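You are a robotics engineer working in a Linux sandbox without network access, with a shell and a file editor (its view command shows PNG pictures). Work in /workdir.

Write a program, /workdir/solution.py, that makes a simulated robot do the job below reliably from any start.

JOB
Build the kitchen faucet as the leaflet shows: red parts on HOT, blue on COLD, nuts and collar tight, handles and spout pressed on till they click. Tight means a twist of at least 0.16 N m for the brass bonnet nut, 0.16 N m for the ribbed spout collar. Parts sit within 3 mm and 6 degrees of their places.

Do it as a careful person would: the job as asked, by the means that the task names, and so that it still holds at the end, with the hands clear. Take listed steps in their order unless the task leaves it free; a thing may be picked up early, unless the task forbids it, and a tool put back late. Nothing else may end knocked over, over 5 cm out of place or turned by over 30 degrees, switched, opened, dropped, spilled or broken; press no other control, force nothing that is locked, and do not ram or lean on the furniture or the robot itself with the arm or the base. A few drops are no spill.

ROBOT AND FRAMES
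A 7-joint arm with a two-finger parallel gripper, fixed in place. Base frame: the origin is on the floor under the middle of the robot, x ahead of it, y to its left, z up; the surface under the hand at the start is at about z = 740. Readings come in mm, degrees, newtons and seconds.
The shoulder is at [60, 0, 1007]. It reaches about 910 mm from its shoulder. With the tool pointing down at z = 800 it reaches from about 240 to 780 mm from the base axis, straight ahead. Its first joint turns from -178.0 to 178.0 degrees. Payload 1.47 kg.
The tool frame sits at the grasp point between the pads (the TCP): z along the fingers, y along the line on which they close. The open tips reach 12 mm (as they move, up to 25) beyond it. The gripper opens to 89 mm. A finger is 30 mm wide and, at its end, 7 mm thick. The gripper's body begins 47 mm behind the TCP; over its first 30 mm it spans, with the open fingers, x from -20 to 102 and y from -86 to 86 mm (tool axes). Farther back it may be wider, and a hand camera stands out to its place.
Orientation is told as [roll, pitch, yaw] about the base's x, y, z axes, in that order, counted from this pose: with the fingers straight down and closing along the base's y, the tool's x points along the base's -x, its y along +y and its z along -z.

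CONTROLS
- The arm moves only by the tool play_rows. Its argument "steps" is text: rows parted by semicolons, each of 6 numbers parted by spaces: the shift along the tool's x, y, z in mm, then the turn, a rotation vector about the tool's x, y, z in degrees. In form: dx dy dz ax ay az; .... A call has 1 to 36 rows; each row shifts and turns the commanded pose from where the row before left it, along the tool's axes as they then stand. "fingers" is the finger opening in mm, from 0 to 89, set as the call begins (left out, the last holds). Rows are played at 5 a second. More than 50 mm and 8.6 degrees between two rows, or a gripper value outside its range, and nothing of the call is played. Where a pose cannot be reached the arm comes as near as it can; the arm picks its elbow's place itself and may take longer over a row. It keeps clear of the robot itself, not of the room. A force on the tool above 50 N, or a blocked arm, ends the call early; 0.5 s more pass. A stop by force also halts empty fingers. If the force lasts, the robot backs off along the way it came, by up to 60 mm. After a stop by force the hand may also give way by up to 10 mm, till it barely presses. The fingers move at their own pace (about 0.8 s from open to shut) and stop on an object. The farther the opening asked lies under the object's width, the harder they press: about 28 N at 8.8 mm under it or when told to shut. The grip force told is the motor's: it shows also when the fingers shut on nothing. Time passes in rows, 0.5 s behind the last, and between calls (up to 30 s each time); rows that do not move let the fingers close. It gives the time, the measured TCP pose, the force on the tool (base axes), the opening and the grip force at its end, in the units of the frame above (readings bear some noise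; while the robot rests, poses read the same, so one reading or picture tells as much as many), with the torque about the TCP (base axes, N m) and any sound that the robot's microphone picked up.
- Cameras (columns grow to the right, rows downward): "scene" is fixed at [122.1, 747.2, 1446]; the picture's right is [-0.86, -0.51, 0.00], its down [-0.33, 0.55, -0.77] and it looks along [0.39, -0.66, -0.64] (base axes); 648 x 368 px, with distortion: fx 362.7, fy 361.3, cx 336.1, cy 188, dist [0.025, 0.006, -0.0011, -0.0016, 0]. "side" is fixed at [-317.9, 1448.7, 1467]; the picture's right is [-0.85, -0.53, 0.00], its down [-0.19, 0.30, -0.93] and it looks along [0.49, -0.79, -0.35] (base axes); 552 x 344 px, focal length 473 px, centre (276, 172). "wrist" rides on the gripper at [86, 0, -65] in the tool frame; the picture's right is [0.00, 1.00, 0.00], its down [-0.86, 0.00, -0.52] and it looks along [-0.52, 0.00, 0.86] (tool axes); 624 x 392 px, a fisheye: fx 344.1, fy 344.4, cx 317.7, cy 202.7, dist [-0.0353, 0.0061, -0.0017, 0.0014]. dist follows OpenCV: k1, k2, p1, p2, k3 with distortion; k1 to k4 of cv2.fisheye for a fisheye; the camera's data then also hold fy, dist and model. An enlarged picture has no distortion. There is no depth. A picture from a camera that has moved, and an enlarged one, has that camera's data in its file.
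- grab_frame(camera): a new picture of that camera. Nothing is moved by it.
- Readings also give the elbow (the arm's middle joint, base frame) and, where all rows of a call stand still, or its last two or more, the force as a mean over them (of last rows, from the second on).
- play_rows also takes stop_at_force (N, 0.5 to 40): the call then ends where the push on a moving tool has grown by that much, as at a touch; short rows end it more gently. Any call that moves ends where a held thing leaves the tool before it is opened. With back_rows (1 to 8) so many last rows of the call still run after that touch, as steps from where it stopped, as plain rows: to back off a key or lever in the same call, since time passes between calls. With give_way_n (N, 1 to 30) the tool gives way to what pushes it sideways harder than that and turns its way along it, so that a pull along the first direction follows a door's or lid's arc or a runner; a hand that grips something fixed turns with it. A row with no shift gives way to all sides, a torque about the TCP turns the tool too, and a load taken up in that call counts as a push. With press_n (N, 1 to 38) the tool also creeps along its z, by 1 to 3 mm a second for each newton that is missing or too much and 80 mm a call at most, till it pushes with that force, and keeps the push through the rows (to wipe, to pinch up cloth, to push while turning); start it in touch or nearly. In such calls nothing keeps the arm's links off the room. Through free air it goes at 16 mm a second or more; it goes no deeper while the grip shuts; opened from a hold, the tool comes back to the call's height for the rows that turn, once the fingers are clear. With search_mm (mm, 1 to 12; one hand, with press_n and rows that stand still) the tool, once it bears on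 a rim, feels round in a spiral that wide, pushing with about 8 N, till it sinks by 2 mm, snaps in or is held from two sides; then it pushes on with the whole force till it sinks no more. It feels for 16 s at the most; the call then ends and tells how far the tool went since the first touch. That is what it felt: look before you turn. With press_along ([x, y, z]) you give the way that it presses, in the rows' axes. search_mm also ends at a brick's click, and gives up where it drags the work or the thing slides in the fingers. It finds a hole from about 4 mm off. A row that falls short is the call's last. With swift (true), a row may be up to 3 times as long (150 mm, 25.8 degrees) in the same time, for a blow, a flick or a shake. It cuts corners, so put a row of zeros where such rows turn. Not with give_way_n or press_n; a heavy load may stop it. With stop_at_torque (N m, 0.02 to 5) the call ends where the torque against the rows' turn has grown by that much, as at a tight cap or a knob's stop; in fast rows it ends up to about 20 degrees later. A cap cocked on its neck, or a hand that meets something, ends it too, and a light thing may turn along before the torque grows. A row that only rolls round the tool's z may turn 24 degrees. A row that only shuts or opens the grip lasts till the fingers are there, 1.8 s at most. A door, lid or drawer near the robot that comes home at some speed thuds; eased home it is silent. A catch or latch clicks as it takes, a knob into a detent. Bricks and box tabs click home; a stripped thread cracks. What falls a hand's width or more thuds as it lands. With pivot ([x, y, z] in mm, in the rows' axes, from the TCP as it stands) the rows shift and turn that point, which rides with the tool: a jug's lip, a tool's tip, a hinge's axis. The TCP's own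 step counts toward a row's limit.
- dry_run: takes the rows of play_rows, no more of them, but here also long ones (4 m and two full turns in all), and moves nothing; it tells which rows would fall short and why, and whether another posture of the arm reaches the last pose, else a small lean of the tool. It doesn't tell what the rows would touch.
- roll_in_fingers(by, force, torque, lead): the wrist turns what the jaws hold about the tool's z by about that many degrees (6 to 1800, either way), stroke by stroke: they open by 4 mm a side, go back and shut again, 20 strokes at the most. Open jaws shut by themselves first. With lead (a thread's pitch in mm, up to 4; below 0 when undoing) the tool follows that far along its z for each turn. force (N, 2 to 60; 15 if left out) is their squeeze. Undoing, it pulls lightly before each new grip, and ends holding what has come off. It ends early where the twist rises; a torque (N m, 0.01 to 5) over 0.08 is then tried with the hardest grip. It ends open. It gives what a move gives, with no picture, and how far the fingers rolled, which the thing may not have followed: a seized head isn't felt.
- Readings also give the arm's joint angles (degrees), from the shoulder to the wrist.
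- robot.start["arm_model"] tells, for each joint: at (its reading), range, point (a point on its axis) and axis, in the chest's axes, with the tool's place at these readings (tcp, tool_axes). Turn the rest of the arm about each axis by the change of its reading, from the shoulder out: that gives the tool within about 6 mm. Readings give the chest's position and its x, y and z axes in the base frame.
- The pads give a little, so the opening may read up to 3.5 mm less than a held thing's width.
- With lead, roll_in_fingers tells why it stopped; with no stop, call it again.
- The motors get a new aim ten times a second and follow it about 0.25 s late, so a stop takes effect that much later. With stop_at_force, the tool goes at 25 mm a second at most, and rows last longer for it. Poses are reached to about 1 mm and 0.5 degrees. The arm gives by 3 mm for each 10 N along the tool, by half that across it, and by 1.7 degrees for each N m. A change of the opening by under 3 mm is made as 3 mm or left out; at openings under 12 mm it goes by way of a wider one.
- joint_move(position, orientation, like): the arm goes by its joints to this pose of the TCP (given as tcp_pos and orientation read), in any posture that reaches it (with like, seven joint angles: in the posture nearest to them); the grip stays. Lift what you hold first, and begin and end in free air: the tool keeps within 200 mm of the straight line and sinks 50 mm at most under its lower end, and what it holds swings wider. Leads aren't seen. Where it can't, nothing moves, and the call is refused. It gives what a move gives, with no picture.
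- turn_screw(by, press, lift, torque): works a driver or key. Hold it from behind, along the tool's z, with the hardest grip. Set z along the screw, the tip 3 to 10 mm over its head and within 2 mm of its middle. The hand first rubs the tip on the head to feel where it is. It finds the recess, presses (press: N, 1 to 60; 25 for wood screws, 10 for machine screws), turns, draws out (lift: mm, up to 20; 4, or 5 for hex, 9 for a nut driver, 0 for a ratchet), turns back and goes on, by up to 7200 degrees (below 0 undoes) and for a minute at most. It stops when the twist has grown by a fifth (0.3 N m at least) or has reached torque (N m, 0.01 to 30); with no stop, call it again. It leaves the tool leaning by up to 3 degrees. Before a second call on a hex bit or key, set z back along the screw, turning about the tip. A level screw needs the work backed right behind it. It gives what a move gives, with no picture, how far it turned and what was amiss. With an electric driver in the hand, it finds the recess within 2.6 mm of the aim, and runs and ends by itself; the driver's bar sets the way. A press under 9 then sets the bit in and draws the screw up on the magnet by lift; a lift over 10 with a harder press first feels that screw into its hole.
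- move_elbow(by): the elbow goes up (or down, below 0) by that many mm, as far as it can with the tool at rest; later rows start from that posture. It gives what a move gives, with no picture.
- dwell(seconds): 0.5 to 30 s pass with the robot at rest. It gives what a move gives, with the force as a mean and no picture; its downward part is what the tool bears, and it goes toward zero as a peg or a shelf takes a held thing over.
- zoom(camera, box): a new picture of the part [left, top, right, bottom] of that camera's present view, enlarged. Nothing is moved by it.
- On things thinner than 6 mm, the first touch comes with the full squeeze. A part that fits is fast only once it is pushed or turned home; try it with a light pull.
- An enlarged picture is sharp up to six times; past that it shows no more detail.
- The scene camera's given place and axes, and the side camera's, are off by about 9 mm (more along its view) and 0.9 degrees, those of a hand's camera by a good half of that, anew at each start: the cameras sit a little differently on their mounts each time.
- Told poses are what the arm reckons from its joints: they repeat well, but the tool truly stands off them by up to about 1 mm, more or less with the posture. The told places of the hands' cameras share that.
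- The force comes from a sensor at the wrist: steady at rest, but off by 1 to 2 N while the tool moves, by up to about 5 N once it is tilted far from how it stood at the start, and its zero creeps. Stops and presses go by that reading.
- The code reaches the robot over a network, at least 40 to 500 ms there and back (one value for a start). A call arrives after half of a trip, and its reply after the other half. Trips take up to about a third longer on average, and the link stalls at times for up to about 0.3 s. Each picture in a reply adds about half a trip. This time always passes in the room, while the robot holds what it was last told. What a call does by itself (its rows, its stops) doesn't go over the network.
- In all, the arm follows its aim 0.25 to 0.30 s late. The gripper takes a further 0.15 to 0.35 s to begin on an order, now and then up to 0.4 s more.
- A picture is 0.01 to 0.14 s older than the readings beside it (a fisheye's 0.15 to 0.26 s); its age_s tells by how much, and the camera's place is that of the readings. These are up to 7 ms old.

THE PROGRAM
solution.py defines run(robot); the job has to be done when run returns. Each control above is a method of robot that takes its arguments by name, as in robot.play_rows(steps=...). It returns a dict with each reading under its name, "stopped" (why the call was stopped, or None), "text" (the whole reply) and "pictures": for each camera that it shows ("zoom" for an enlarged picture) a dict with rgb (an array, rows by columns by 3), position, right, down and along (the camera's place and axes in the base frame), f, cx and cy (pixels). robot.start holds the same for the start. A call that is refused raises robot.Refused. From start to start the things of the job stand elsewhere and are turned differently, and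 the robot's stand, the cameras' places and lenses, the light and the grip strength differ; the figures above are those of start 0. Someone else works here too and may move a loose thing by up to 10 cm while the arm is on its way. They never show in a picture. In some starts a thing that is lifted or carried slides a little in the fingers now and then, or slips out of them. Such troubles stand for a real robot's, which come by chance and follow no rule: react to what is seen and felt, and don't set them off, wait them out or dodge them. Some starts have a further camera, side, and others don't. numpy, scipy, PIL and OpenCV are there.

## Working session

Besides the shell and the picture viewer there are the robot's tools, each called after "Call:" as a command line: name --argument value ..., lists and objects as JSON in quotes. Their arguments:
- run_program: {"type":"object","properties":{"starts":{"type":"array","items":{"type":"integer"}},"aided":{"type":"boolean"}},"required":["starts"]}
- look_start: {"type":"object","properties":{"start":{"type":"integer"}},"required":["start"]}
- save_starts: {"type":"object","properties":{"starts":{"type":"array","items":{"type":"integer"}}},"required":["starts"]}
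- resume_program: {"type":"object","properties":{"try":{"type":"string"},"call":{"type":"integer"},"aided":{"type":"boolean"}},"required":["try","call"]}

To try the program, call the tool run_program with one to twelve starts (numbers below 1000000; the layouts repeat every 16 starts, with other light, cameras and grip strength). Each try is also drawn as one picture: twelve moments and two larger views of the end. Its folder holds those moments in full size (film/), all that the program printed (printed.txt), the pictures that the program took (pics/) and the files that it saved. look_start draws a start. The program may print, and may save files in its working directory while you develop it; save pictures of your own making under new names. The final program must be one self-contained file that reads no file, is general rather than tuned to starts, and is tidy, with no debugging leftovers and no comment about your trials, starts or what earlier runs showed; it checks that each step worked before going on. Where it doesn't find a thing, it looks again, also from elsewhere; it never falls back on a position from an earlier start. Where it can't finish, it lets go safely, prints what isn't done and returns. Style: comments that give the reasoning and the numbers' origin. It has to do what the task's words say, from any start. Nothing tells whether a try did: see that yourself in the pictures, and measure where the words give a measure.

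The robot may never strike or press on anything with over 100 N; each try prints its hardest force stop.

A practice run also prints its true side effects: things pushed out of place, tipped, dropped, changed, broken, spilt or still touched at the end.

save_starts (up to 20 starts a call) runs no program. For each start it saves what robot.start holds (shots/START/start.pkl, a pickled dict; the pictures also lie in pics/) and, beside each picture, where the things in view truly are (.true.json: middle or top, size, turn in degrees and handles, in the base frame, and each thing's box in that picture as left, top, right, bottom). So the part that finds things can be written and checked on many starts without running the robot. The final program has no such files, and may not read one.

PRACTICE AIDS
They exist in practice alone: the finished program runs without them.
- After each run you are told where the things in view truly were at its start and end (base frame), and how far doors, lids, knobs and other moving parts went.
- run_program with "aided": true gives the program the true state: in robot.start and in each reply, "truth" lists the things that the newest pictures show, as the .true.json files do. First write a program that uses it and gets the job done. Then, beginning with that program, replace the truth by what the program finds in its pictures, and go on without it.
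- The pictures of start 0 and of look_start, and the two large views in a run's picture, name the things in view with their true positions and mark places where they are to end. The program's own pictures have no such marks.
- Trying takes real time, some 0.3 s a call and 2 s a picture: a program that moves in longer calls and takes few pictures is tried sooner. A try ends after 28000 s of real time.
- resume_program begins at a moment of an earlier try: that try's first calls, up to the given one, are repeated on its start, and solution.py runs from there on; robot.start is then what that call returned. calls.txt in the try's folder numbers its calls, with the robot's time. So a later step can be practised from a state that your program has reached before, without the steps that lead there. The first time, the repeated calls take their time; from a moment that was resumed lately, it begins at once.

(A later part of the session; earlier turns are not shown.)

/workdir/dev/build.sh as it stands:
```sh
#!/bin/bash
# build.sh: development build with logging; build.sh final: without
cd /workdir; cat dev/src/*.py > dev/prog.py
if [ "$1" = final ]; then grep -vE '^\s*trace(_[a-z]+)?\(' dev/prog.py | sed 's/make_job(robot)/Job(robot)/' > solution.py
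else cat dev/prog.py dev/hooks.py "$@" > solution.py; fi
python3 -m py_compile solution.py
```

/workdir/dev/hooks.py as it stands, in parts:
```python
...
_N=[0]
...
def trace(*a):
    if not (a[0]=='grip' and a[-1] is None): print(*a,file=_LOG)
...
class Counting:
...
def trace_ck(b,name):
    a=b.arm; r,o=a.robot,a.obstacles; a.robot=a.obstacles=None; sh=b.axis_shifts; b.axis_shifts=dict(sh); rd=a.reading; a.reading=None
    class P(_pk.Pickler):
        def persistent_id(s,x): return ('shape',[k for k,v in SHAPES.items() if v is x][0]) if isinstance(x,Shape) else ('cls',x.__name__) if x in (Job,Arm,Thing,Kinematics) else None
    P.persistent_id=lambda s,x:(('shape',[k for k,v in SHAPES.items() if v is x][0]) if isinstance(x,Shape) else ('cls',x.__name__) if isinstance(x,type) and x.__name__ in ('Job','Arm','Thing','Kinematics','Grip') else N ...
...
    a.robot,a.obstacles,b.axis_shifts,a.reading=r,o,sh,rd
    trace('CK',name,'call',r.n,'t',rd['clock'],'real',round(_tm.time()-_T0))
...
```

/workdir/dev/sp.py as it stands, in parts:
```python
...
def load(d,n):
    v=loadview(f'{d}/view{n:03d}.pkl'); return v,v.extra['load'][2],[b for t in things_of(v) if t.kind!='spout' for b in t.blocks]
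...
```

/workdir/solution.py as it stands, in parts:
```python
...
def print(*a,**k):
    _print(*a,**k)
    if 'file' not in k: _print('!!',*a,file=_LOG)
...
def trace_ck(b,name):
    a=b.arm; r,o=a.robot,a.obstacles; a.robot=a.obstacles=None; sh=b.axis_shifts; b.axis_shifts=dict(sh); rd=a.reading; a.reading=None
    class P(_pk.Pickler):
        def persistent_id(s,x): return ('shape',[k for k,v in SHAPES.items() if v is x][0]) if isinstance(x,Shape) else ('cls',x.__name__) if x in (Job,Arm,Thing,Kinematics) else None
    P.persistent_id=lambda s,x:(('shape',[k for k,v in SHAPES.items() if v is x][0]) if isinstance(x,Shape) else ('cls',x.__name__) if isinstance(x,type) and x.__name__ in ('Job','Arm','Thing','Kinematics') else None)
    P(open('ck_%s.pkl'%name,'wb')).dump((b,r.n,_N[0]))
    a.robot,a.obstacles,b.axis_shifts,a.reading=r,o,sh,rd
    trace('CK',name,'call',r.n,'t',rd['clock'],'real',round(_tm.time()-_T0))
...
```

Call:
run_program --starts '[100,112,113,114,115,117,118,119,120,121,122,123]' --aided true

```text
start 100: the program crashed; ended at 233 s after 127 calls; force stops 0; side effects: none; picture: runs/046_start100/film.png
truly, at the start (base frame, mm): chrome deck plate middle [192.0, 367.0, 746.0], turned -22.0 degrees; red valve cartridge middle [514.0, 415.0, 771.0], turned -47.0 degrees; chrome bell cover middle [58.0, 486.0, 758.0], turned -18.0 degrees; blue valve cartridge middle [364.0, 273.0, 771.0], turned 60.0 degrees; chrome bell cover middle [117.0, 655.0, 758.0], turned -55.0 degrees; brass bonnet nut middle [205.0, 734.0, 747.0], turned 37.0 degrees; brass bonnet nut middle [316.0, 572.0, 747.0], turned -49.0 degrees; red cross handle middle [293.0, 201.0, 756.0], turned 87.0 degrees; blue cross handle middle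 [467.0, 179.0, 756.0], turned 83.0 degrees; ribbed spout collar middle [42.0, 575.0, 755.0], turned 128.0 degrees; gooseneck spout middle [517.0, 275.0, 847.0], turned 45.0 degrees; faucet leaflet middle [500.0, 640.0, 873.0], turned -42.0 degrees
truly, at the end (base frame, mm): chrome deck plate middle [297.0, 453.0, 826.0], turned -45.0 degrees; red valve cartridge middle [514.0, 415.0, 771.0], turned -47.0 degrees; chrome bell cover middle [58.0, 486.0, 758.0], turned -18.0 degrees; blue valve cartridge middle [364.0, 273.0, 771.0], turned 60.0 degrees; chrome bell cover middle [117.0, 655.0, 758.0], turned -55.0 degrees; brass bonnet nut middle [205.0, 734.0, 747.0], turned 37.0 degrees; brass bonnet nut middle [316.0, 572.0, 747.0], turned -49.0 degrees; red cross handle middle [293.0, 201.0, 756.0], turned 87.0 degrees; blue cross handle middle [467.0, 179.0, 756.0], turned 83.0 degrees; ribbed spout collar middle [42.0, 575.0, 755.0], turned 128.0 degrees; gooseneck spout middle [517.0, 275.0, 847.0], turned 45.0 degrees; faucet leaflet middle [500.0, 640.0, 873.0], turned -42.0 degrees
Traceback (most recent call last):
  File "solution.py", line 2511, in run
    stage()
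    ~~~~~^^
  File "solution.py", line 2283, in build
    self.assemble()
    ~~~~~~~~~~~~~^^
  File "solution.py", line 2291, in assemble
    trace_ck(self, 'step%d' % len(self.done))
    ~~~~~~~~^^^^^^^^^^^^^^^^^^^^^^^^^^^^^^^^^
  File "solution.py", line 2575, in trace_ck
    P(open('ck_%s.pkl'%name,'wb')).dump((b,r.n,_N[0]))
    ~~~~~~~~~~~~~~~~~~~~~~~~~~~~~~~~~~~^^^^^^^^^^^^^^^
_pickle.PicklingError: Can't pickle <class '<run_path>.Grip'>: import of module '<run_path>' failed

During handling of the above exception, another exception occurred:

Traceback (most recent call last):
  File "solution.py", line 2513, in run
    trace_fail(job)
    ~~~~~~~~~~^^^^^
  File "solution.py", line 2569, in trace_fail
    import traceback; trace('   ',' < '.join(f.name for f in traceback.extract_tb(__import__('sys').exc_info()[2])[::-1])); show(b.arm,'at failure')
                                                                                                                            ~~~~^^^^^^^^^^^^^^^^^^^^
  File "solution.py", line 2547, in show
    trace('  ##',tag,r['clock'],r['tcp_pos'],r['orientation'],'F',r['ft_force'],'M',r['moment'],'gap',r['finger_gap'],_extra(r) or '')
                     ~^^^^^^^^^
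TypeError: 'NoneType' object is not subscriptable

start 112: the program crashed; ended at 294 s after 145 calls; force stops 0; side effects: none; picture: runs/046_start112/film.png
truly, at the start (base frame, mm): chrome deck plate middle [433.0, 167.0, 746.0], turned -82.0 degrees; red valve cartridge middle [355.0, 69.0, 771.0], turned -26.0 degrees; chrome bell cover middle [376.0, 374.0, 758.0], turned -144.0 degrees; chrome bell cover middle [564.0, 414.0, 758.0], turned -172.0 degrees; brass bonnet nut middle [372.0, 450.0, 747.0], turned -173.0 degrees; brass bonnet nut middle [479.0, 376.0, 747.0], turned 36.0 degrees; red cross handle middle [457.0, -76.0, 756.0], turned -117.0 degrees; blue cross handle middle [418.0, -211.0, 756.0], turned 146.0 degrees; ribbed spout collar middle [609.0, 314.0, 755.0], turned -47.0 degrees; gooseneck spout middle [560.0, -172.0, 847.0], turned 0.0 degrees
truly, at the end (base frame, mm): chrome deck plate middle [531.0, 109.0, 826.0], turned -90.0 degrees; red valve cartridge middle [355.0, 69.0, 771.0], turned -26.0 degrees; chrome bell cover middle [376.0, 374.0, 758.0], turned -144.0 degrees; blue valve cartridge middle [613.0, -22.0, 771.0], turned 2.0 degrees; chrome bell cover middle [564.0, 414.0, 758.0], turned -172.0 degrees; brass bonnet nut middle [372.0, 450.0, 747.0], turned -173.0 degrees; brass bonnet nut middle [479.0, 376.0, 747.0], turned 36.0 degrees; red cross handle middle [457.0, -76.0, 756.0], turned -117.0 degrees; blue cross handle middle [418.0, -211.0, 756.0], turned 146.0 degrees; ribbed spout collar middle [609.0, 314.0, 755.0], turned -47.0 degrees; gooseneck spout middle [560.0, -172.0, 847.0], turned 0.0 degrees; faucet leaflet middle [767.0, 203.0, 873.0], turned -93.0 degrees
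Traceback (most recent call last):
  File "solution.py", line 2511, in run
    stage()
    ~~~~~^^
  File "solution.py", line 2283, in build
    self.assemble()
    ~~~~~~~~~~~~~^^
  File "solution.py", line 2291, in assemble
    trace_ck(self, 'step%d' % len(self.done))
    ~~~~~~~~^^^^^^^^^^^^^^^^^^^^^^^^^^^^^^^^^
  File "solution.py", line 2575, in trace_ck
    P(open('ck_%s.pkl'%name,'wb')).dump((b,r.n,_N[0]))
    ~~~~~~~~~~~~~~~~~~~~~~~~~~~~~~~~~~~^^^^^^^^^^^^^^^
_pickle.PicklingError: Can't pickle <class '<run_path>.Grip'>: import of module '<run_path>' failed

During handling of the above exception, another exception occurred:

Traceback (most recent call last):
  File "solution.py", line 2513, in run
    trace_fail(job)
    ~~~~~~~~~~^^^^^
  File "solution.py", line 2569, in trace_fail
    import traceback; trace('   ',' < '.join(f.name for f in traceback.extract_tb(__import__('sys').exc_info()[2])[::-1])); show(b.arm,'at failure')
                                                                                                                            ~~~~^^^^^^^^^^^^^^^^^^^^
  File "solution.py", line 2547, in show
    trace('  ##',tag,r['clock'],r['tcp_pos'],r['orientation'],'F',r['ft_force'],'M',r['moment'],'gap',r['finger_gap'],_extra(r) or '')
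                     ~^^^^^^^^^
TypeError: 'NoneType' object is not subscriptable

start 113: the program crashed; ended at 247 s after 140 calls; force stops 0; side effects: none; picture: runs/046_start113/film.png
truly, at the start (base frame, mm): chrome deck plate middle [307.0, 155.0, 746.0], turned -95.0 degrees; red valve cartridge middle [563.0, 53.0, 771.0], turned -147.0 degrees; chrome bell cover middle [347.0, 407.0, 758.0], turned -123.0 degrees; blue valve cartridge middle [353.0, -57.0, 771.0], turned -41.0 degrees; chrome bell cover middle [579.0, 471.0, 758.0], turned -77.0 degrees; brass bonnet nut middle [273.0, 456.0, 747.0], turned 19.0 degrees; brass bonnet nut middle [583.0, 334.0, 747.0], turned 41.0 degrees; red cross handle middle [357.0, -187.0, 756.0], turned -145.0 degrees; blue cross handle middle [452.0, -189.0, 756.0], turned 180.0 degrees; ribbed spout collar middle [511.0, 406.0, 755.0], turned -100.0 degrees; gooseneck spout middle [510.0, -172.0, 847.0], turned 0.0 degrees; steel panel cover middle [385.0, 617.0, 764.0], turned -90.0 degrees; green ground bar middle [520.0, 590.0, 755.0], turned -90.0 degrees
truly, at the end (base frame, mm): chrome deck plate middle [480.0, 111.0, 826.0], turned -90.0 degrees; red valve cartridge middle [563.0, 53.0, 771.0], turned -147.0 degrees; chrome bell cover middle [347.0, 407.0, 758.0], turned -123.0 degrees; blue valve cartridge middle [353.0, -57.0, 771.0], turned -41.0 degrees; chrome bell cover middle [579.0, 471.0, 758.0], turned -77.0 degrees; brass bonnet nut middle [273.0, 456.0, 747.0], turned 19.0 degrees; brass bonnet nut middle [583.0, 334.0, 747.0], turned 41.0 degrees; red cross handle middle [357.0, -187.0, 756.0], turned -145.0 degrees; blue cross handle middle [452.0, -189.0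, 756.0], turned 180.0 degrees; ribbed spout collar middle [511.0, 406.0, 755.0], turned -100.0 degrees; gooseneck spout middle [510.0, -172.0, 847.0], turned 0.0 degrees; faucet leaflet middle [737.0, 53.0, 873.0], turned -83.0 degrees
Traceback (most recent call last):
  File "solution.py", line 2511, in run
    stage()
    ~~~~~^^
  File "solution.py", line 2283, in build
    self.assemble()
    ~~~~~~~~~~~~~^^
  File "solution.py", line 2291, in assemble
    trace_ck(self, 'step%d' % len(self.done))
    ~~~~~~~~^^^^^^^^^^^^^^^^^^^^^^^^^^^^^^^^^
  File "solution.py", line 2575, in trace_ck
    P(open('ck_%s.pkl'%name,'wb')).dump((b,r.n,_N[0]))
    ~~~~~~~~~~~~~~~~~~~~~~~~~~~~~~~~~~~^^^^^^^^^^^^^^^
_pickle.PicklingError: Can't pickle <class '<run_path>.Grip'>: import of module '<run_path>' failed

During handling of the above exception, another exception occurred:

Traceback (most recent call last):
  File "solution.py", line 2513, in run
    trace_fail(job)
    ~~~~~~~~~~^^^^^
  File "solution.py", line 2569, in trace_fail
    import traceback; trace('   ',' < '.join(f.name for f in traceback.extract_tb(__import__('sys').exc_info()[2])[::-1])); show(b.arm,'at failure')
                                                                                                                            ~~~~^^^^^^^^^^^^^^^^^^^^
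  File "solution.py", line 2547, in show
    trace('  ##',tag,r['clock'],r['tcp_pos'],r['orientation'],'F',r['ft_force'],'M',r['moment'],'gap',r['finger_gap'],_extra(r) or '')
                     ~^^^^^^^^^
TypeError: 'NoneType' object is not subscriptable

start 114: the program crashed; ended at 229 s after 132 calls; force stops 0; side effects: none; picture: runs/046_start114/film.png
truly, at the start (base frame, mm): chrome deck plate middle [241.0, 280.0, 746.0], turned 131.0 degrees; red valve cartridge middle [501.0, 350.0, 771.0], turned 39.0 degrees; chrome bell cover middle [173.0, 750.0, 758.0], turned 157.0 degrees; blue valve cartridge middle [298.0, 335.0, 771.0], turned -17.0 degrees; chrome bell cover middle [7.0, 466.0, 758.0], turned -99.0 degrees; brass bonnet nut middle [116.0, 605.0, 747.0], turned -79.0 degrees; red cross handle middle [485.0, 143.0, 756.0], turned 164.0 degrees; blue cross handle middle [601.0, 381.0, 756.0], turned 127.0 degrees; ribbed spout collar middle [123.0, 453.0, 755.0], turned -129.0 degrees; gooseneck spout middle [553.0, 239.0, 847.0], turned 45.0 degrees
truly, at the end (base frame, mm): chrome deck plate middle [332.0, 417.0, 826.0], turned 135.0 degrees; red valve cartridge middle [501.0, 350.0, 771.0], turned 39.0 degrees; chrome bell cover middle [173.0, 750.0, 758.0], turned 157.0 degrees; blue valve cartridge middle [298.0, 335.0, 771.0], turned -17.0 degrees; chrome bell cover middle [7.0, 466.0, 758.0], turned -99.0 degrees; brass bonnet nut middle [330.0, 534.0, 747.0], turned -121.0 degrees; brass bonnet nut middle [116.0, 605.0, 747.0], turned -79.0 degrees; red cross handle middle [485.0, 143.0, 756.0], turned 164.0 degrees; blue cross handle middle [601.0, 381.0, 756.0], turned 127.0 degrees; ribbed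 spout collar middle [123.0, 453.0, 755.0], turned -129.0 degrees; gooseneck spout middle [553.0, 239.0, 847.0], turned 45.0 degrees; faucet leaflet middle [474.0, 661.0, 873.0], turned -50.0 degrees
Traceback (most recent call last):
  File "solution.py", line 2511, in run
    stage()
    ~~~~~^^
  File "solution.py", line 2283, in build
    self.assemble()
    ~~~~~~~~~~~~~^^
  File "solution.py", line 2291, in assemble
    trace_ck(self, 'step%d' % len(self.done))
    ~~~~~~~~^^^^^^^^^^^^^^^^^^^^^^^^^^^^^^^^^
  File "solution.py", line 2575, in trace_ck
    P(open('ck_%s.pkl'%name,'wb')).dump((b,r.n,_N[0]))
    ~~~~~~~~~~~~~~~~~~~~~~~~~~~~~~~~~~~^^^^^^^^^^^^^^^
_pickle.PicklingError: Can't pickle <class '<run_path>.Grip'>: import of module '<run_path>' failed

During handling of the above exception, another exception occurred:

Traceback (most recent call last):
  File "solution.py", line 2513, in run
    trace_fail(job)
    ~~~~~~~~~~^^^^^
  File "solution.py", line 2569, in trace_fail
    import traceback; trace('   ',' < '.join(f.name for f in traceback.extract_tb(__import__('sys').exc_info()[2])[::-1])); show(b.arm,'at failure')
                                                                                                                            ~~~~^^^^^^^^^^^^^^^^^^^^
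  File "solution.py", line 2547, in show
    trace('  ##',tag,r['clock'],r['tcp_pos'],r['orientation'],'F',r['ft_force'],'M',r['moment'],'gap',r['finger_gap'],_extra(r) or '')
                     ~^^^^^^^^^
TypeError: 'NoneType' object is not subscriptable

start 115: the program crashed; ended at 226 s after 145 calls; force stops 0; side effects: none; picture: runs/046_start115/film.png
truly, at the start (base frame, mm): chrome deck plate middle [410.0, -289.0, 746.0], turned -127.0 degrees; red valve cartridge middle [460.0, -668.0, 771.0], turned -45.0 degrees; chrome bell cover middle [689.0, -88.0, 758.0], turned -1.0 degrees; blue valve cartridge middle [368.0, -452.0, 771.0], turned -87.0 degrees; chrome bell cover middle [568.0, -191.0, 758.0], turned 34.0 degrees; brass bonnet nut middle [881.0, -274.0, 747.0], turned 130.0 degrees; brass bonnet nut middle [771.0, -160.0, 747.0], turned 147.0 degrees; red cross handle middle [204.0, -472.0, 756.0], turned -13.0 degrees; blue cross handle middle [297.0, -529.0, 756.0], turned -118.0 degrees; ribbed spout collar middle [716.0, -288.0, 755.0], turned 2.0 degrees; gooseneck spout middle [345.0, -588.0, 847.0], turned -45.0 degrees
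truly, at the end (base frame, mm): chrome deck plate middle [524.0, -367.0, 826.0], turned 45.0 degrees; red valve cartridge middle [460.0, -668.0, 771.0], turned -45.0 degrees; chrome bell cover middle [689.0, -88.0, 758.0], turned -1.0 degrees; blue valve cartridge middle [368.0, -452.0, 771.0], turned -87.0 degrees; chrome bell cover middle [568.0, -191.0, 758.0], turned 34.0 degrees; brass bonnet nut middle [881.0, -274.0, 747.0], turned 130.0 degrees; brass bonnet nut middle [771.0, -160.0, 747.0], turned 147.0 degrees; red cross handle middle [204.0, -472.0, 756.0], turned -13.0 degrees; blue cross handle middle [297.0, -529.0, 756.0], turned -118.0 degrees; ribbed spout collar middle [716.0, -288.0, 755.0], turned 2.0 degrees; gooseneck spout middle [345.0, -588.0, 847.0], turned -45.0 degrees; faucet leaflet middle [732.0, -511.0, 873.0], turned -131.0 degrees
Traceback (most recent call last):
  File "solution.py", line 2511, in run
    stage()
    ~~~~~^^
  File "solution.py", line 2283, in build
    self.assemble()
    ~~~~~~~~~~~~~^^
  File "solution.py", line 2291, in assemble
    trace_ck(self, 'step%d' % len(self.done))
    ~~~~~~~~^^^^^^^^^^^^^^^^^^^^^^^^^^^^^^^^^
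  File "solution.py", line 2575, in trace_ck
    P(open('ck_%s.pkl'%name,'wb')).dump((b,r.n,_N[0]))
    ~~~~~~~~~~~~~~~~~~~~~~~~~~~~~~~~~~~^^^^^^^^^^^^^^^
_pickle.PicklingError: Can't pickle <class '<run_path>.Grip'>: import of module '<run_path>' failed

During handling of the above exception, another exception occurred:

Traceback (most recent call last):
  File "solution.py", line 2513, in run
    trace_fail(job)
    ~~~~~~~~~~^^^^^
  File "solution.py", line 2569, in trace_fail
    import traceback; trace('   ',' < '.join(f.name for f in traceback.extract_tb(__import__('sys').exc_info()[2])[::-1])); show(b.arm,'at failure')
                                                                                                                            ~~~~^^^^^^^^^^^^^^^^^^^^
  File "solution.py", line 2547, in show
    trace('  ##',tag,r['clock'],r['tcp_pos'],r['orientation'],'F',r['ft_force'],'M',r['moment'],'gap',r['finger_gap'],_extra(r) or '')
                     ~^^^^^^^^^
TypeError: 'NoneType' object is not subscriptable

start 117: the program crashed; ended at 215 s after 111 calls; force stops 0; side effects: none; picture: runs/046_start117/film.png
truly, at the start (base frame, mm): chrome deck plate middle [215.0, 293.0, 746.0], turned 133.0 degrees; red valve cartridge middle [409.0, 233.0, 771.0], turned 27.0 degrees; chrome bell cover middle [270.0, 669.0, 758.0], turned -164.0 degrees; blue valve cartridge middle [277.0, 361.0, 771.0], turned 104.0 degrees; chrome bell cover middle [167.0, 479.0, 758.0], turned -39.0 degrees; brass bonnet nut middle [62.0, 492.0, 747.0], turned 146.0 degrees; brass bonnet nut middle [104.0, 429.0, 747.0], turned -41.0 degrees; red cross handle middle [446.0, 38.0, 756.0], turned -21.0 degrees; blue cross handle middle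 [588.0, 104.0, 756.0], turned 122.0 degrees; ribbed spout collar middle [111.0, 528.0, 755.0], turned 127.0 degrees; gooseneck spout middle [624.0, 168.0, 847.0], turned 45.0 degrees; faucet leaflet middle [559.0, 559.0, 873.0], turned -34.0 degrees
truly, at the end (base frame, mm): chrome deck plate middle [404.0, 347.0, 826.0], turned 135.0 degrees; red valve cartridge middle [409.0, 233.0, 771.0], turned 27.0 degrees; chrome bell cover middle [270.0, 669.0, 758.0], turned -164.0 degrees; blue valve cartridge middle [277.0, 361.0, 771.0], turned 104.0 degrees; chrome bell cover middle [167.0, 479.0, 758.0], turned -39.0 degrees; brass bonnet nut middle [62.0, 492.0, 747.0], turned 146.0 degrees; brass bonnet nut middle [104.0, 429.0, 747.0], turned -41.0 degrees; red cross handle middle [446.0, 38.0, 756.0], turned -21.0 degrees; blue cross handle middle [588.0, 104.0, 756.0], turned 122.0 degrees; ribbed spout collar middle [111.0, 528.0, 755.0], turned 127.0 degrees; gooseneck spout middle [624.0, 168.0, 847.0], turned 45.0 degrees; faucet leaflet middle [559.0, 559.0, 873.0], turned -34.0 degrees
plate: the plate slipped out of the fingers; trying again
Traceback (most recent call last):
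  File "solution.py", line 2511, in run
    stage()
    ~~~~~^^
  File "solution.py", line 2283, in build
    self.assemble()
    ~~~~~~~~~~~~~^^
  File "solution.py", line 2291, in assemble
    trace_ck(self, 'step%d' % len(self.done))
    ~~~~~~~~^^^^^^^^^^^^^^^^^^^^^^^^^^^^^^^^^
  File "solution.py", line 2575, in trace_ck
    P(open('ck_%s.pkl'%name,'wb')).dump((b,r.n,_N[0]))
    ~~~~~~~~~~~~~~~~~~~~~~~~~~~~~~~~~~~^^^^^^^^^^^^^^^
_pickle.PicklingError: Can't pickle <class '<run_path>.Grip'>: import of module '<run_path>' failed

During handling of the above exception, another exception occurred:

Traceback (most recent call last):
  File "solution.py", line 2513, in run
    trace_fail(job)
    ~~~~~~~~~~^^^^^
  File "solution.py", line 2569, in trace_fail
    import traceback; trace('   ',' < '.join(f.name for f in traceback.extract_tb(__import__('sys').exc_info()[2])[::-1])); show(b.arm,'at failure')
                                                                                                                            ~~~~^^^^^^^^^^^^^^^^^^^^
  File "solution.py", line 2547, in show
    trace('  ##',tag,r['clock'],r['tcp_pos'],r['orientation'],'F',r['ft_force'],'M',r['moment'],'gap',r['finger_gap'],_extra(r) or '')
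                     ~^^^^^^^^^
TypeError: 'NoneType' object is not subscriptable

start 118: the program crashed; ended at 211 s after 118 calls; force stops 0; side effects: none; picture: runs/046_start118/film.png
truly, at the start (base frame, mm): chrome deck plate middle [293.0, 425.0, 746.0], turned -18.0 degrees; red valve cartridge middle [410.0, 243.0, 771.0], turned 175.0 degrees; chrome bell cover middle [37.0, 588.0, 758.0], turned -64.0 degrees; blue valve cartridge middle [536.0, 473.0, 771.0], turned 70.0 degrees; chrome bell cover middle [194.0, 637.0, 758.0], turned -102.0 degrees; brass bonnet nut middle [135.0, 561.0, 747.0], turned 178.0 degrees; brass bonnet nut middle [184.0, 796.0, 747.0], turned -156.0 degrees; red cross handle middle [564.0, 239.0, 756.0], turned 175.0 degrees; blue cross handle middle [650.0, 414.0, 756.0], turned 108.0 degrees; ribbed spout collar middle [357.0, 650.0, 755.0], turned -82.0 degrees; gooseneck spout middle [624.0, 310.0, 847.0], turned 45.0 degrees
truly, at the end (base frame, mm): chrome deck plate middle [403.0, 488.0, 826.0], turned 135.0 degrees; red valve cartridge middle [410.0, 243.0, 771.0], turned 175.0 degrees; chrome bell cover middle [37.0, 588.0, 758.0], turned -64.0 degrees; blue valve cartridge middle [536.0, 473.0, 771.0], turned 70.0 degrees; chrome bell cover middle [194.0, 637.0, 758.0], turned -102.0 degrees; brass bonnet nut middle [135.0, 561.0, 747.0], turned 178.0 degrees; brass bonnet nut middle [184.0, 796.0, 747.0], turned -156.0 degrees; red cross handle middle [564.0, 239.0, 756.0], turned 175.0 degrees; blue cross handle middle [650.0, 414.0, 756.0], turned 108.0 degrees; ribbed spout collar middle [357.0, 650.0, 755.0], turned -82.0 degrees; gooseneck spout middle [624.0, 310.0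, 847.0], turned 45.0 degrees; faucet leaflet middle [551.0, 716.0, 873.0], turned -49.0 degrees
Traceback (most recent call last):
  File "solution.py", line 2511, in run
    stage()
    ~~~~~^^
  File "solution.py", line 2283, in build
    self.assemble()
    ~~~~~~~~~~~~~^^
  File "solution.py", line 2291, in assemble
    trace_ck(self, 'step%d' % len(self.done))
    ~~~~~~~~^^^^^^^^^^^^^^^^^^^^^^^^^^^^^^^^^
  File "solution.py", line 2575, in trace_ck
    P(open('ck_%s.pkl'%name,'wb')).dump((b,r.n,_N[0]))
    ~~~~~~~~~~~~~~~~~~~~~~~~~~~~~~~~~~~^^^^^^^^^^^^^^^
_pickle.PicklingError: Can't pickle <class '<run_path>.Grip'>: import of module '<run_path>' failed

During handling of the above exception, another exception occurred:

Traceback (most recent call last):
  File "solution.py", line 2513, in run
    trace_fail(job)
    ~~~~~~~~~~^^^^^
  File "solution.py", line 2569, in trace_fail
    import traceback; trace('   ',' < '.join(f.name for f in traceback.extract_tb(__import__('sys').exc_info()[2])[::-1])); show(b.arm,'at failure')
                                                                                                                            ~~~~^^^^^^^^^^^^^^^^^^^^
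  File "solution.py", line 2547, in show
    trace('  ##',tag,r['clock'],r['tcp_pos'],r['orientation'],'F',r['ft_force'],'M',r['moment'],'gap',r['finger_gap'],_extra(r) or '')
                     ~^^^^^^^^^
TypeError: 'NoneType' object is not subscriptable

start 119: the program crashed; ended at 285 s after 145 calls; force stops 0; side effects: none; picture: runs/046_start119/film.png
truly, at the start (base frame, mm): chrome deck plate middle [439.0, 2.0, 746.0], turned -91.0 degrees; red valve cartridge middle [705.0, -227.0, 771.0], turned -52.0 degrees; chrome bell cover middle [586.0, 260.0, 758.0], turned -56.0 degrees; blue valve cartridge middle [659.0, -199.0, 771.0], turned -45.0 degrees; chrome bell cover middle [449.0, 353.0, 758.0], turned -97.0 degrees; brass bonnet nut middle [429.0, 271.0, 747.0], turned 173.0 degrees; brass bonnet nut middle [481.0, 207.0, 747.0], turned -143.0 degrees; red cross handle middle [357.0, -285.0, 756.0], turned 147.0 degrees; blue cross handle middle [481.0, -253.0, 756.0], turned -8.0 degrees; ribbed spout collar middle [620.0, 35.0, 755.0], turned -47.0 degrees; gooseneck spout middle [560.0, -272.0, 847.0], turned 0.0 degrees
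truly, at the end (base frame, mm): chrome deck plate middle [531.0, 9.0, 826.0], turned 90.0 degrees; red valve cartridge middle [705.0, -227.0, 771.0], turned -52.0 degrees; chrome bell cover middle [586.0, 260.0, 758.0], turned -56.0 degrees; blue valve cartridge middle [659.0, -199.0, 771.0], turned -45.0 degrees; chrome bell cover middle [449.0, 353.0, 758.0], turned -97.0 degrees; brass bonnet nut middle [429.0, 271.0, 747.0], turned 173.0 degrees; brass bonnet nut middle [481.0, 207.0, 747.0], turned -143.0 degrees; red cross handle middle [357.0, -285.0, 756.0], turned 147.0 degrees; blue cross handle middle [481.0, -253.0, 756.0], turned -8.0 degrees; ribbed spout collar middle [620.0, 35.0, 755.0], turned -47.0 degrees; gooseneck spout middle [560.0, -272.0, 847.0], turned 0.0 degrees; faucet leaflet middle [800.0, 30.0, 873.0], turned -90.0 degrees
INJECT plate deck (-46, 20, 5) view 33 t 243.8
plate: no room to set the plate down; trying again
Traceback (most recent call last):
  File "solution.py", line 2511, in run
    stage()
    ~~~~~^^
  File "solution.py", line 2283, in build
    self.assemble()
    ~~~~~~~~~~~~~^^
  File "solution.py", line 2291, in assemble
    trace_ck(self, 'step%d' % len(self.done))
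    ~~~~~~~~^^^^^^^^^^^^^^^^^^^^^^^^^^^^^^^^^
  File "solution.py", line 2575, in trace_ck
    P(open('ck_%s.pkl'%name,'wb')).dump((b,r.n,_N[0]))
    ~~~~~~~~~~~~~~~~~~~~~~~~~~~~~~~~~~~^^^^^^^^^^^^^^^
_pickle.PicklingError: Can't pickle <class '<run_path>.Grip'>: import of module '<run_path>' failed

During handling of the above exception, another exception occurred:

Traceback (most recent call last):
  File "solution.py", line 2513, in run
    trace_fail(job)
    ~~~~~~~~~~^^^^^
  File "solution.py", line 2569, in trace_fail
    import traceback; trace('   ',' < '.join(f.name for f in traceback.extract_tb(__import__('sys').exc_info()[2])[::-1])); show(b.arm,'at failure')
                                                                                                                            ~~~~^^^^^^^^^^^^^^^^^^^^
  File "solution.py", line 2547, in show
    trace('  ##',tag,r['clock'],r['tcp_pos'],r['orientation'],'F',r['ft_force'],'M',r['moment'],'gap',r['finger_gap'],_extra(r) or '')
                     ~^^^^^^^^^
TypeError: 'NoneType' object is not subscriptable

start 120: the program crashed; ended at 256 s after 153 calls; force stops 0; side effects: none; picture: runs/046_start120/film.png
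truly, at the start (base frame, mm): chrome deck plate middle [277.0, 360.0, 746.0], turned -46.0 degrees; red valve cartridge middle [521.0, 227.0, 771.0], turned -147.0 degrees; chrome bell cover middle [246.0, 505.0, 758.0], turned 150.0 degrees; blue valve cartridge middle [472.0, 240.0, 771.0], turned -60.0 degrees; chrome bell cover middle [228.0, 641.0, 758.0], turned -149.0 degrees; brass bonnet nut middle [128.0, 466.0, 747.0], turned 119.0 degrees; brass bonnet nut middle [419.0, 664.0, 747.0], turned -32.0 degrees; red cross handle middle [520.0, 29.0, 756.0], turned -147.0 degrees; blue cross handle middle [608.0, 155.0, 756.0], turned 99.0 degrees; ribbed spout collar middle [357.0, 610.0, 755.0], turned 24.0 degrees; gooseneck spout middle [659.0, 204.0, 847.0], turned 45.0 degrees
truly, at the end (base frame, mm): chrome deck plate middle [438.0, 382.0, 826.0], turned -45.0 degrees; red valve cartridge middle [521.0, 227.0, 771.0], turned -147.0 degrees; chrome bell cover middle [246.0, 505.0, 758.0], turned 150.0 degrees; blue valve cartridge middle [472.0, 240.0, 771.0], turned -60.0 degrees; chrome bell cover middle [228.0, 641.0, 758.0], turned -149.0 degrees; brass bonnet nut middle [128.0, 466.0, 747.0], turned 119.0 degrees; brass bonnet nut middle [419.0, 664.0, 747.0], turned -32.0 degrees; red cross handle middle [520.0, 29.0, 756.0], turned -147.0 degrees; blue cross handle middle [608.0, 155.0, 756.0], turned 99.0 degrees; ribbed spout collar middle [357.0, 610.0, 755.0], turned 24.0 degrees; gooseneck spout middle [659.0, 204.0, 847.0], turned 45.0 degrees; faucet leaflet middle [652.0, 482.0, 873.0], turned -37.0 degrees
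Traceback (most recent call last):
  File "solution.py", line 2511, in run
    stage()
    ~~~~~^^
  File "solution.py", line 2283, in build
    self.assemble()
    ~~~~~~~~~~~~~^^
  File "solution.py", line 2291, in assemble
    trace_ck(self, 'step%d' % len(self.done))
    ~~~~~~~~^^^^^^^^^^^^^^^^^^^^^^^^^^^^^^^^^
  File "solution.py", line 2575, in trace_ck
    P(open('ck_%s.pkl'%name,'wb')).dump((b,r.n,_N[0]))
    ~~~~~~~~~~~~~~~~~~~~~~~~~~~~~~~~~~~^^^^^^^^^^^^^^^
_pickle.PicklingError: Can't pickle <class '<run_path>.Grip'>: import of module '<run_path>' failed

During handling of the above exception, another exception occurred:

Traceback (most recent call last):
  File "solution.py", line 2513, in run
    trace_fail(job)
    ~~~~~~~~~~^^^^^
  File "solution.py", line 2569, in trace_fail
    import traceback; trace('   ',' < '.join(f.name for f in traceback.extract_tb(__import__('sys').exc_info()[2])[::-1])); show(b.arm,'at failure')
                                                                                                                            ~~~~^^^^^^^^^^^^^^^^^^^^
  File "solution.py", line 2547, in show
    trace('  ##',tag,r['clock'],r['tcp_pos'],r['orientation'],'F',r['ft_force'],'M',r['moment'],'gap',r['finger_gap'],_extra(r) or '')
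                     ~^^^^^^^^^
TypeError: 'NoneType' object is not subscriptable

start 121: the program crashed; ended at 335 s after 175 calls; force stops 0; side effects: none; picture: runs/046_start121/film.png
truly, at the start (base frame, mm): chrome deck plate middle [283.0, 378.0, 746.0], turned -35.0 degrees; red valve cartridge middle [331.0, 217.0, 771.0], turned -160.0 degrees; chrome bell cover middle [200.0, 617.0, 758.0], turned 135.0 degrees; blue valve cartridge middle [452.0, 107.0, 771.0], turned -156.0 degrees; chrome bell cover middle [151.0, 691.0, 758.0], turned -1.0 degrees; brass bonnet nut middle [143.0, 582.0, 747.0], turned -38.0 degrees; brass bonnet nut middle [484.0, 477.0, 747.0], turned -169.0 degrees; red cross handle middle [497.0, 160.0, 756.0], turned -81.0 degrees; blue cross handle middle [644.0, 330.0, 756.0], turned 6.0 degrees; ribbed spout collar middle [315.0, 632.0, 755.0], turned -108.0 degrees; gooseneck spout middle [588.0, 275.0, 847.0], turned 45.0 degrees; steel panel cover middle [-58.0, 744.0, 764.0], turned -45.0 degrees
truly, at the end (base frame, mm): chrome deck plate middle [367.0, 453.0, 826.0], turned -45.0 degrees; red valve cartridge middle [331.0, 217.0, 771.0], turned -160.0 degrees; chrome bell cover middle [200.0, 617.0, 758.0], turned 135.0 degrees; blue valve cartridge middle [452.0, 107.0, 771.0], turned -156.0 degrees; chrome bell cover middle [151.0, 691.0, 758.0], turned -1.0 degrees; brass bonnet nut middle [143.0, 582.0, 747.0], turned -38.0 degrees; brass bonnet nut middle [484.0, 477.0, 747.0], turned -169.0 degrees; red cross handle middle [497.0, 160.0, 756.0], turned -81.0 degrees; blue cross handle middle [644.0, 330.0, 756.0], turned 6.0 degrees; ribbed spout collar middle [315.0, 632.0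, 755.0], turned -108.0 degrees; gooseneck spout middle [588.0, 275.0, 847.0], turned 45.0 degrees; faucet leaflet middle [502.0, 685.0, 873.0], turned -47.0 degrees
plate: the plate slid in the fingers; trying again
plate: the plate slipped out of the fingers; trying again
Traceback (most recent call last):
  File "solution.py", line 2511, in run
    stage()
    ~~~~~^^
  File "solution.py", line 2283, in build
    self.assemble()
    ~~~~~~~~~~~~~^^
  File "solution.py", line 2291, in assemble
    trace_ck(self, 'step%d' % len(self.done))
    ~~~~~~~~^^^^^^^^^^^^^^^^^^^^^^^^^^^^^^^^^
  File "solution.py", line 2575, in trace_ck
    P(open('ck_%s.pkl'%name,'wb')).dump((b,r.n,_N[0]))
    ~~~~~~~~~~~~~~~~~~~~~~~~~~~~~~~~~~~^^^^^^^^^^^^^^^
_pickle.PicklingError: Can't pickle <class '<run_path>.Grip'>: import of module '<run_path>' failed

During handling of the above exception, another exception occurred:

Traceback (most recent call last):
  File "solution.py", line 2513, in run
    trace_fail(job)
    ~~~~~~~~~~^^^^^
  File "solution.py", line 2569, in trace_fail
    import traceback; trace('   ',' < '.join(f.name for f in traceback.extract_tb(__import__('sys').exc_info()[2])[::-1])); show(b.arm,'at failure')
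                                                                                                                            ~~~~^^^^^^^^^^^^^^^^^^^^
  File "solution.py", line 2547, in show
    trace('  ##',tag,r['clock'],r['tcp_pos'],r['orientation'],'F',r['ft_force'],'M',r['moment'],'gap',r['finger_gap'],_extra(r) or '')
                     ~^^^^^^^^^
TypeError: 'NoneType' object is not subscriptable

start 122: the program crashed; ended at 249 s after 151 calls; force stops 0; side effects: none; picture: runs/046_start122/film.png
truly, at the start (base frame, mm): chrome deck plate middle [455.0, 124.0, 746.0], turned -24.0 degrees; red valve cartridge middle [755.0, 114.0, 771.0], turned -104.0 degrees; chrome bell cover middle [449.0, 421.0, 758.0], turned -166.0 degrees; blue valve cartridge middle [750.0, -68.0, 771.0], turned 166.0 degrees; chrome bell cover middle [256.0, 308.0, 758.0], turned 93.0 degrees; brass bonnet nut middle [308.0, 243.0, 747.0], turned 175.0 degrees; brass bonnet nut middle [562.0, 327.0, 747.0], turned 101.0 degrees; red cross handle middle [691.0, -123.0, 756.0], turned 19.0 degrees; blue cross handle middle [605.0, 12.0, 756.0], turned -12.0 degrees; ribbed spout collar middle [398.0, 366.0, 755.0], turned 52.0 degrees; gooseneck spout middle [800.0, -8.0, 847.0], turned 45.0 degrees
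truly, at the end (base frame, mm): chrome deck plate middle [580.0, 171.0, 826.0], turned -45.0 degrees; red valve cartridge middle [755.0, 114.0, 771.0], turned -104.0 degrees; chrome bell cover middle [449.0, 421.0, 758.0], turned -166.0 degrees; blue valve cartridge middle [750.0, -68.0, 771.0], turned 166.0 degrees; chrome bell cover middle [256.0, 308.0, 758.0], turned 93.0 degrees; brass bonnet nut middle [308.0, 243.0, 747.0], turned 175.0 degrees; brass bonnet nut middle [562.0, 327.0, 747.0], turned 101.0 degrees; red cross handle middle [691.0, -123.0, 756.0], turned 19.0 degrees; blue cross handle middle [605.0, 12.0, 756.0], turned -12.0 degrees; ribbed spout collar middle [398.0, 366.0, 755.0], turned 52.0 degrees; gooseneck spout middle [800.0, -8.0, 847.0], turned 45.0 degrees; faucet leaflet middle [714.0, 418.0, 873.0], turned -55.0 degrees
Traceback (most recent call last):
  File "solution.py", line 2511, in run
    stage()
    ~~~~~^^
  File "solution.py", line 2283, in build
    self.assemble()
    ~~~~~~~~~~~~~^^
  File "solution.py", line 2291, in assemble
    trace_ck(self, 'step%d' % len(self.done))
    ~~~~~~~~^^^^^^^^^^^^^^^^^^^^^^^^^^^^^^^^^
  File "solution.py", line 2575, in trace_ck
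    P(open('ck_%s.pkl'%name,'wb')).dump((b,r.n,_N[0]))
    ~~~~~~~~~~~~~~~~~~~~~~~~~~~~~~~~~~~^^^^^^^^^^^^^^^
_pickle.PicklingError: Can't pickle <class '<run_path>.Grip'>: import of module '<run_path>' failed

During handling of the above exception, another exception occurred:

Traceback (most recent call last):
  File "solution.py", line 2513, in run
    trace_fail(job)
    ~~~~~~~~~~^^^^^
  File "solution.py", line 2569, in trace_fail
    import traceback; trace('   ',' < '.join(f.name for f in traceback.extract_tb(__import__('sys').exc_info()[2])[::-1])); show(b.arm,'at failure')
                                                                                                                            ~~~~^^^^^^^^^^^^^^^^^^^^
  File "solution.py", line 2547, in show
    trace('  ##',tag,r['clock'],r['tcp_pos'],r['orientation'],'F',r['ft_force'],'M',r['moment'],'gap',r['finger_gap'],_extra(r) or '')
                     ~^^^^^^^^^
TypeError: 'NoneType' object is not subscriptable

start 123: the program crashed; ended at 269 s after 169 calls; force stops 0; side effects: none; picture: runs/046_start123/film.png
truly, at the start (base frame, mm): chrome deck plate middle [415.0, 186.0, 746.0], turned -91.0 degrees; red valve cartridge middle [515.0, -146.0, 771.0], turned -110.0 degrees; chrome bell cover middle [363.0, 388.0, 758.0], turned 148.0 degrees; blue valve cartridge middle [694.0, -133.0, 771.0], turned -164.0 degrees; chrome bell cover middle [603.0, 523.0, 758.0], turned 9.0 degrees; brass bonnet nut middle [635.0, 443.0, 747.0], turned -43.0 degrees; brass bonnet nut middle [391.0, 462.0, 747.0], turned -104.0 degrees; red cross handle middle [347.0, -141.0, 756.0], turned -161.0 degrees; blue cross handle middle [357.0, -10.0, 756.0], turned -125.0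 degrees; ribbed spout collar middle [566.0, 395.0, 755.0], turned 140.0 degrees; gooseneck spout middle [560.0, -122.0, 847.0], turned 0.0 degrees
truly, at the end (base frame, mm): chrome deck plate middle [530.0, 159.0, 826.0], turned -90.0 degrees; red valve cartridge middle [515.0, -146.0, 771.0], turned -110.0 degrees; chrome bell cover middle [363.0, 388.0, 758.0], turned 148.0 degrees; blue valve cartridge middle [694.0, -133.0, 771.0], turned -164.0 degrees; chrome bell cover middle [603.0, 523.0, 758.0], turned 9.0 degrees; brass bonnet nut middle [635.0, 443.0, 747.0], turned -43.0 degrees; brass bonnet nut middle [391.0, 462.0, 747.0], turned -104.0 degrees; red cross handle middle [347.0, -141.0, 756.0], turned -161.0 degrees; blue cross handle middle [357.0, -10.0, 756.0], turned -125.0 degrees; ribbed spout collar middle [566.0, 395.0, 755.0], turned 140.0 degrees; gooseneck spout middle [560.0, -122.0, 847.0], turned 0.0 degrees; faucet leaflet middle [791.0, 146.0, 873.0], turned -110.0 degrees
Traceback (most recent call last):
  File "solution.py", line 2511, in run
    stage()
    ~~~~~^^
  File "solution.py", line 2283, in build
    self.assemble()
    ~~~~~~~~~~~~~^^
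  File "solution.py", line 2291, in assemble
    trace_ck(self, 'step%d' % len(self.done))
    ~~~~~~~~^^^^^^^^^^^^^^^^^^^^^^^^^^^^^^^^^
  File "solution.py", line 2575, in trace_ck
    P(open('ck_%s.pkl'%name,'wb')).dump((b,r.n,_N[0]))
    ~~~~~~~~~~~~~~~~~~~~~~~~~~~~~~~~~~~^^^^^^^^^^^^^^^
_pickle.PicklingError: Can't pickle <class '<run_path>.Grip'>: import of module '<run_path>' failed

During handling of the above exception, another exception occurred:

Traceback (most recent call last):
  File "solution.py", line 2513, in run
    trace_fail(job)
    ~~~~~~~~~~^^^^^
  File "solution.py", line 2569, in trace_fail
    import traceback; trace('   ',' < '.join(f.name for f in traceback.extract_tb(__import__('sys').exc_info()[2])[::-1])); show(b.arm,'at failure')
                                                                                                                            ~~~~^^^^^^^^^^^^^^^^^^^^
  File "solution.py", line 2547, in show
    trace('  ##',tag,r['clock'],r['tcp_pos'],r['orientation'],'F',r['ft_force'],'M',r['moment'],'gap',r['finger_gap'],_extra(r) or '')
                     ~^^^^^^^^^
TypeError: 'NoneType' object is not subscriptable
```

```bash
cd /workdir && python3 - <<'EOF'
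s=open('dev/hooks.py').read()
s=s.replace("x.__name__ in ('Job','Arm','Thing','Kinematics')","x.__name__ in ('Job','Arm','Thing','Kinematics','Grip')")
s=s.replace("    P(open('ck_%s.pkl'%name,'wb')).dump((b,r.n,_N[0]))\n","    try: P(open('ck_%s.pkl'%name,'wb')).dump((b,r.n,_N[0]))\n    except Exception as e: trace('no checkpoint',e)\n")
open('dev/hooks.py','w').write(s)
EOF
for s in 117 121 119; do echo == $s; grep -v '^      [pq]' runs/046_start$s/log.txt | sed -n '/CK survey/,$p' | cut -c1-220 | head -50; done; grep -h "CK step1\|CK survey" runs/046*/log.txt
```

```text
== 117
CK survey call 84 t 167.9 real 445
grip plate 6.6 (0, 56, 70, 0)
grip plate 6.6 (0, 56, 70, 0)
   rests [0.72]
close plate 28 1.85 [-0.18  0.4   0.  ] 0.0
   rests [0.7]
close plate 29 1.83 [0.85 0.12 0.  ] 0.1
  in hand plate 30 1.62 [0.81 0.7 ] [-0.65 -0.16  0.81] [ 0.   -0.41 -0.  ]
  ## play_rows 201.2 [401.7, 347.3, 901.7] [-0.3, 0.4, -45.0] F [0.2, 0.6, -0.3] M [-0.09, 0.02, 0.0] gap 44.0 ['stopped in row 2: the held thing left the tool; the commanded pose is now the measured one']
    call < _call2 < play < follow < travel < bring_over < feel_in < mount < _mount2 < fit_part
  ## at failure 201.2 [401.7, 347.3, 901.7] [-0.3, 0.4, -45.0] F [0.2, 0.6, -0.3] M [-0.09, 0.02, 0.0] gap 44.0 ['stopped in row 2: the held thing left the tool; the commanded pose is now the measured one']
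!! plate: the plate slipped out of the fingers; trying again
inspect plate 31 1.65 [0.73 0.06 0.27] 90.0
inspect plate 32 1.64 [ 1.02  0.35 -0.65] 90.0
    trace_ck < assemble < build < run
== 121
CK survey call 84 t 178.8 real 438
grip plate 58.1 (-10, 56, 70, 25)
drag [-28.31 -28.26   0.  ] []
   rests [0.72]
close plate 28 1.85 [-0.42 -0.06  0.  ] 0.1
   rests [0.64]
close plate 29 1.71 [ 0.49 -0.78  0.  ] 0.1
dragged 1.52 [-2.14 -0.84  0.  ] (np.float64(2.303537476668149), 0.3222836348677489)
grip plate 35.9 (-10, 56, 70, 25)
grip plate 35.9 (-10, 56, 70, 25)
   rests [0.73]
close plate 32 1.86 [0.07 0.38 0.  ] 0.1
   rests [0.8]
close plate 33 1.92 [0.43 0.2  0.  ] 0.0
  in hand plate 34 1.74 [0.17 0.71] [-0.15  0.08  2.62] [-0.    4.21 -0.  ]
    take < mount < _mount2 < fit_part
  ## at failure 246.3 [232.4, 374.3, 848.8] [0.0, -14.3, -35.6] F [0.1, 0.2, 0.2] M [-0.03, 0.02, 0.0] gap 69.6 
!! plate: the plate slid in the fingers; trying again
grip plate 32.0 (-10, 56, 70, 25)
grip plate 32.0 (-10, 56, 70, 25)
   rests [0.72]
close plate 36 1.85 [ 0.46 -0.41  0.  ] 0.2
   rests [0.81]
close plate 37 1.92 [ 0.18 -0.06  0.  ] 0.0
  ## play_rows 262.1 [233.2, 373.2, 790.4] [-0.1, -9.9, -35.5] F [0.3, 0.4, 0.0] M [-0.06, 0.04, 0.0] gap 43.6 ['stopped in row 2: the held thing left the tool; the commanded pose is now the measured one']
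    call < _call2 < play < straight < take < mount < _mount2 < fit_part
  ## at failure 262.1 [233.2, 373.2, 790.4] [-0.1, -9.9, -35.5] F [0.3, 0.4, 0.0] M [-0.06, 0.04, 0.0] gap 43.6 ['stopped in row 2: the held thing left the tool; the commanded pose is now the measured one']
!! plate: the plate slipped out of the fingers; trying again
grip plate 32.7 (-10, 56, 70, 25)
grip plate 32.7 (-10, 56, 70, 25)
   rests [0.72]
close plate 41 1.85 [ 0.27 -0.06  0.  ] 0.0
   rests [0.81]
close plate 42 1.92 [0.66 0.27 0.  ] 0.0
  in hand plate 43 1.79 [0.86 0.7 ] [-0.26  0.18  0.46] [-0.   -0.34 -0.  ]
  in hand plate 44 1.6 [0.79 0.69] [-0.04 -0.03  0.08] [-0.   -0.05 -0.  ]
foot plate 0 -0.4
inspect plate 45 1.38 [-0.35  0.89 -0.08] 89.9
    trace_ck < assemble < build < run
== 119
CK survey call 91 t 187.2 real 442
grip plate 46.7 (0, 56, 64, 12)
drag [-70.     0.02   0.  ] []
   rests [0.73]
close plate 28 1.85 [0.45 0.02 0.  ] 0.1
   rests [0.54]
close plate 29 1.47 [ 0.05 -0.2   0.  ] 0.1
dragged 1.32 [0.16 0.62 0.  ] (np.float64(0.638505838963757), 7.810037845891322)
grip plate 7.5 (0, 56, 70, 0)
grip plate 7.5 (0, 56, 70, 0)
   rests [0.69]
close plate 31 1.81 [-0.3  -0.12  0.  ] 0.1
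   rests [0.71]
close plate 32 1.83 [-0.36  0.27  0.  ] 0.1
  in hand plate 33 1.65 [0.79 0.68] [-0.22  0.29  0.36] [-0.   -0.46 -0.  ]
!! INJECT plate deck (-46, 20, 5) view 33 t 243.8
    best_seat < bring_over < _mount2 < fit_part
  ## at failure 243.8 [375.0, 2.5, 843.8] [0.3, 0.2, 97.1] F [0.1, 0.0, -1.8] M [0.0, 0.02, -0.01] gap 56.0 
!! plate: no room to set the plate down; trying again
  in hand plate 34 1.45 [0.65 0.56] [ 0.06 -0.41  0.01] [ 0.    0.31 -0.  ]
foot plate 0 -0.6
inspect plate 35 1.61 [ 0.97 -0.75 -0.34] -90.0
    trace_ck < assemble < build < run
CK survey call 89 t 173.0 real 444
CK survey call 82 t 182.9 real 476
CK survey call 92 t 175.8 real 447
CK survey call 85 t 165.2 real 397
CK survey call 82 t 144.7 real 301
CK survey call 84 t 167.9 real 445
CK survey call 89 t 161.1 real 443
CK survey call 91 t 187.2 real 442
CK survey call 88 t 162.1 real 436
CK survey call 84 t 178.8 real 438
CK survey call 80 t 149.5 real 413
CK survey call 79 t 151.5 real 417
```

```bash
cd /workdir && sed -i "s/(-46, 20, 5)/(-50, 38, 5)/" dev/t12.py && dev/build.sh dev/t12.py && cd /tmp && mkdir -p hk && cd hk && python3 - <<'EOF'
import runpy,pickle
g=runpy.run_path('/workdir/solution.py')
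class R:
    start=pickle.load(open('/workdir/shots/117/start.pkl','rb')); Refused=Exception
j=g['make_job'](R()); j.grip=g['grips_for']('nut')[0]; g['trace_ck'](j,'x'); print(open('log.txt').read())
EOF
```

```text
CK x call 0 t 0.0 real 0
```

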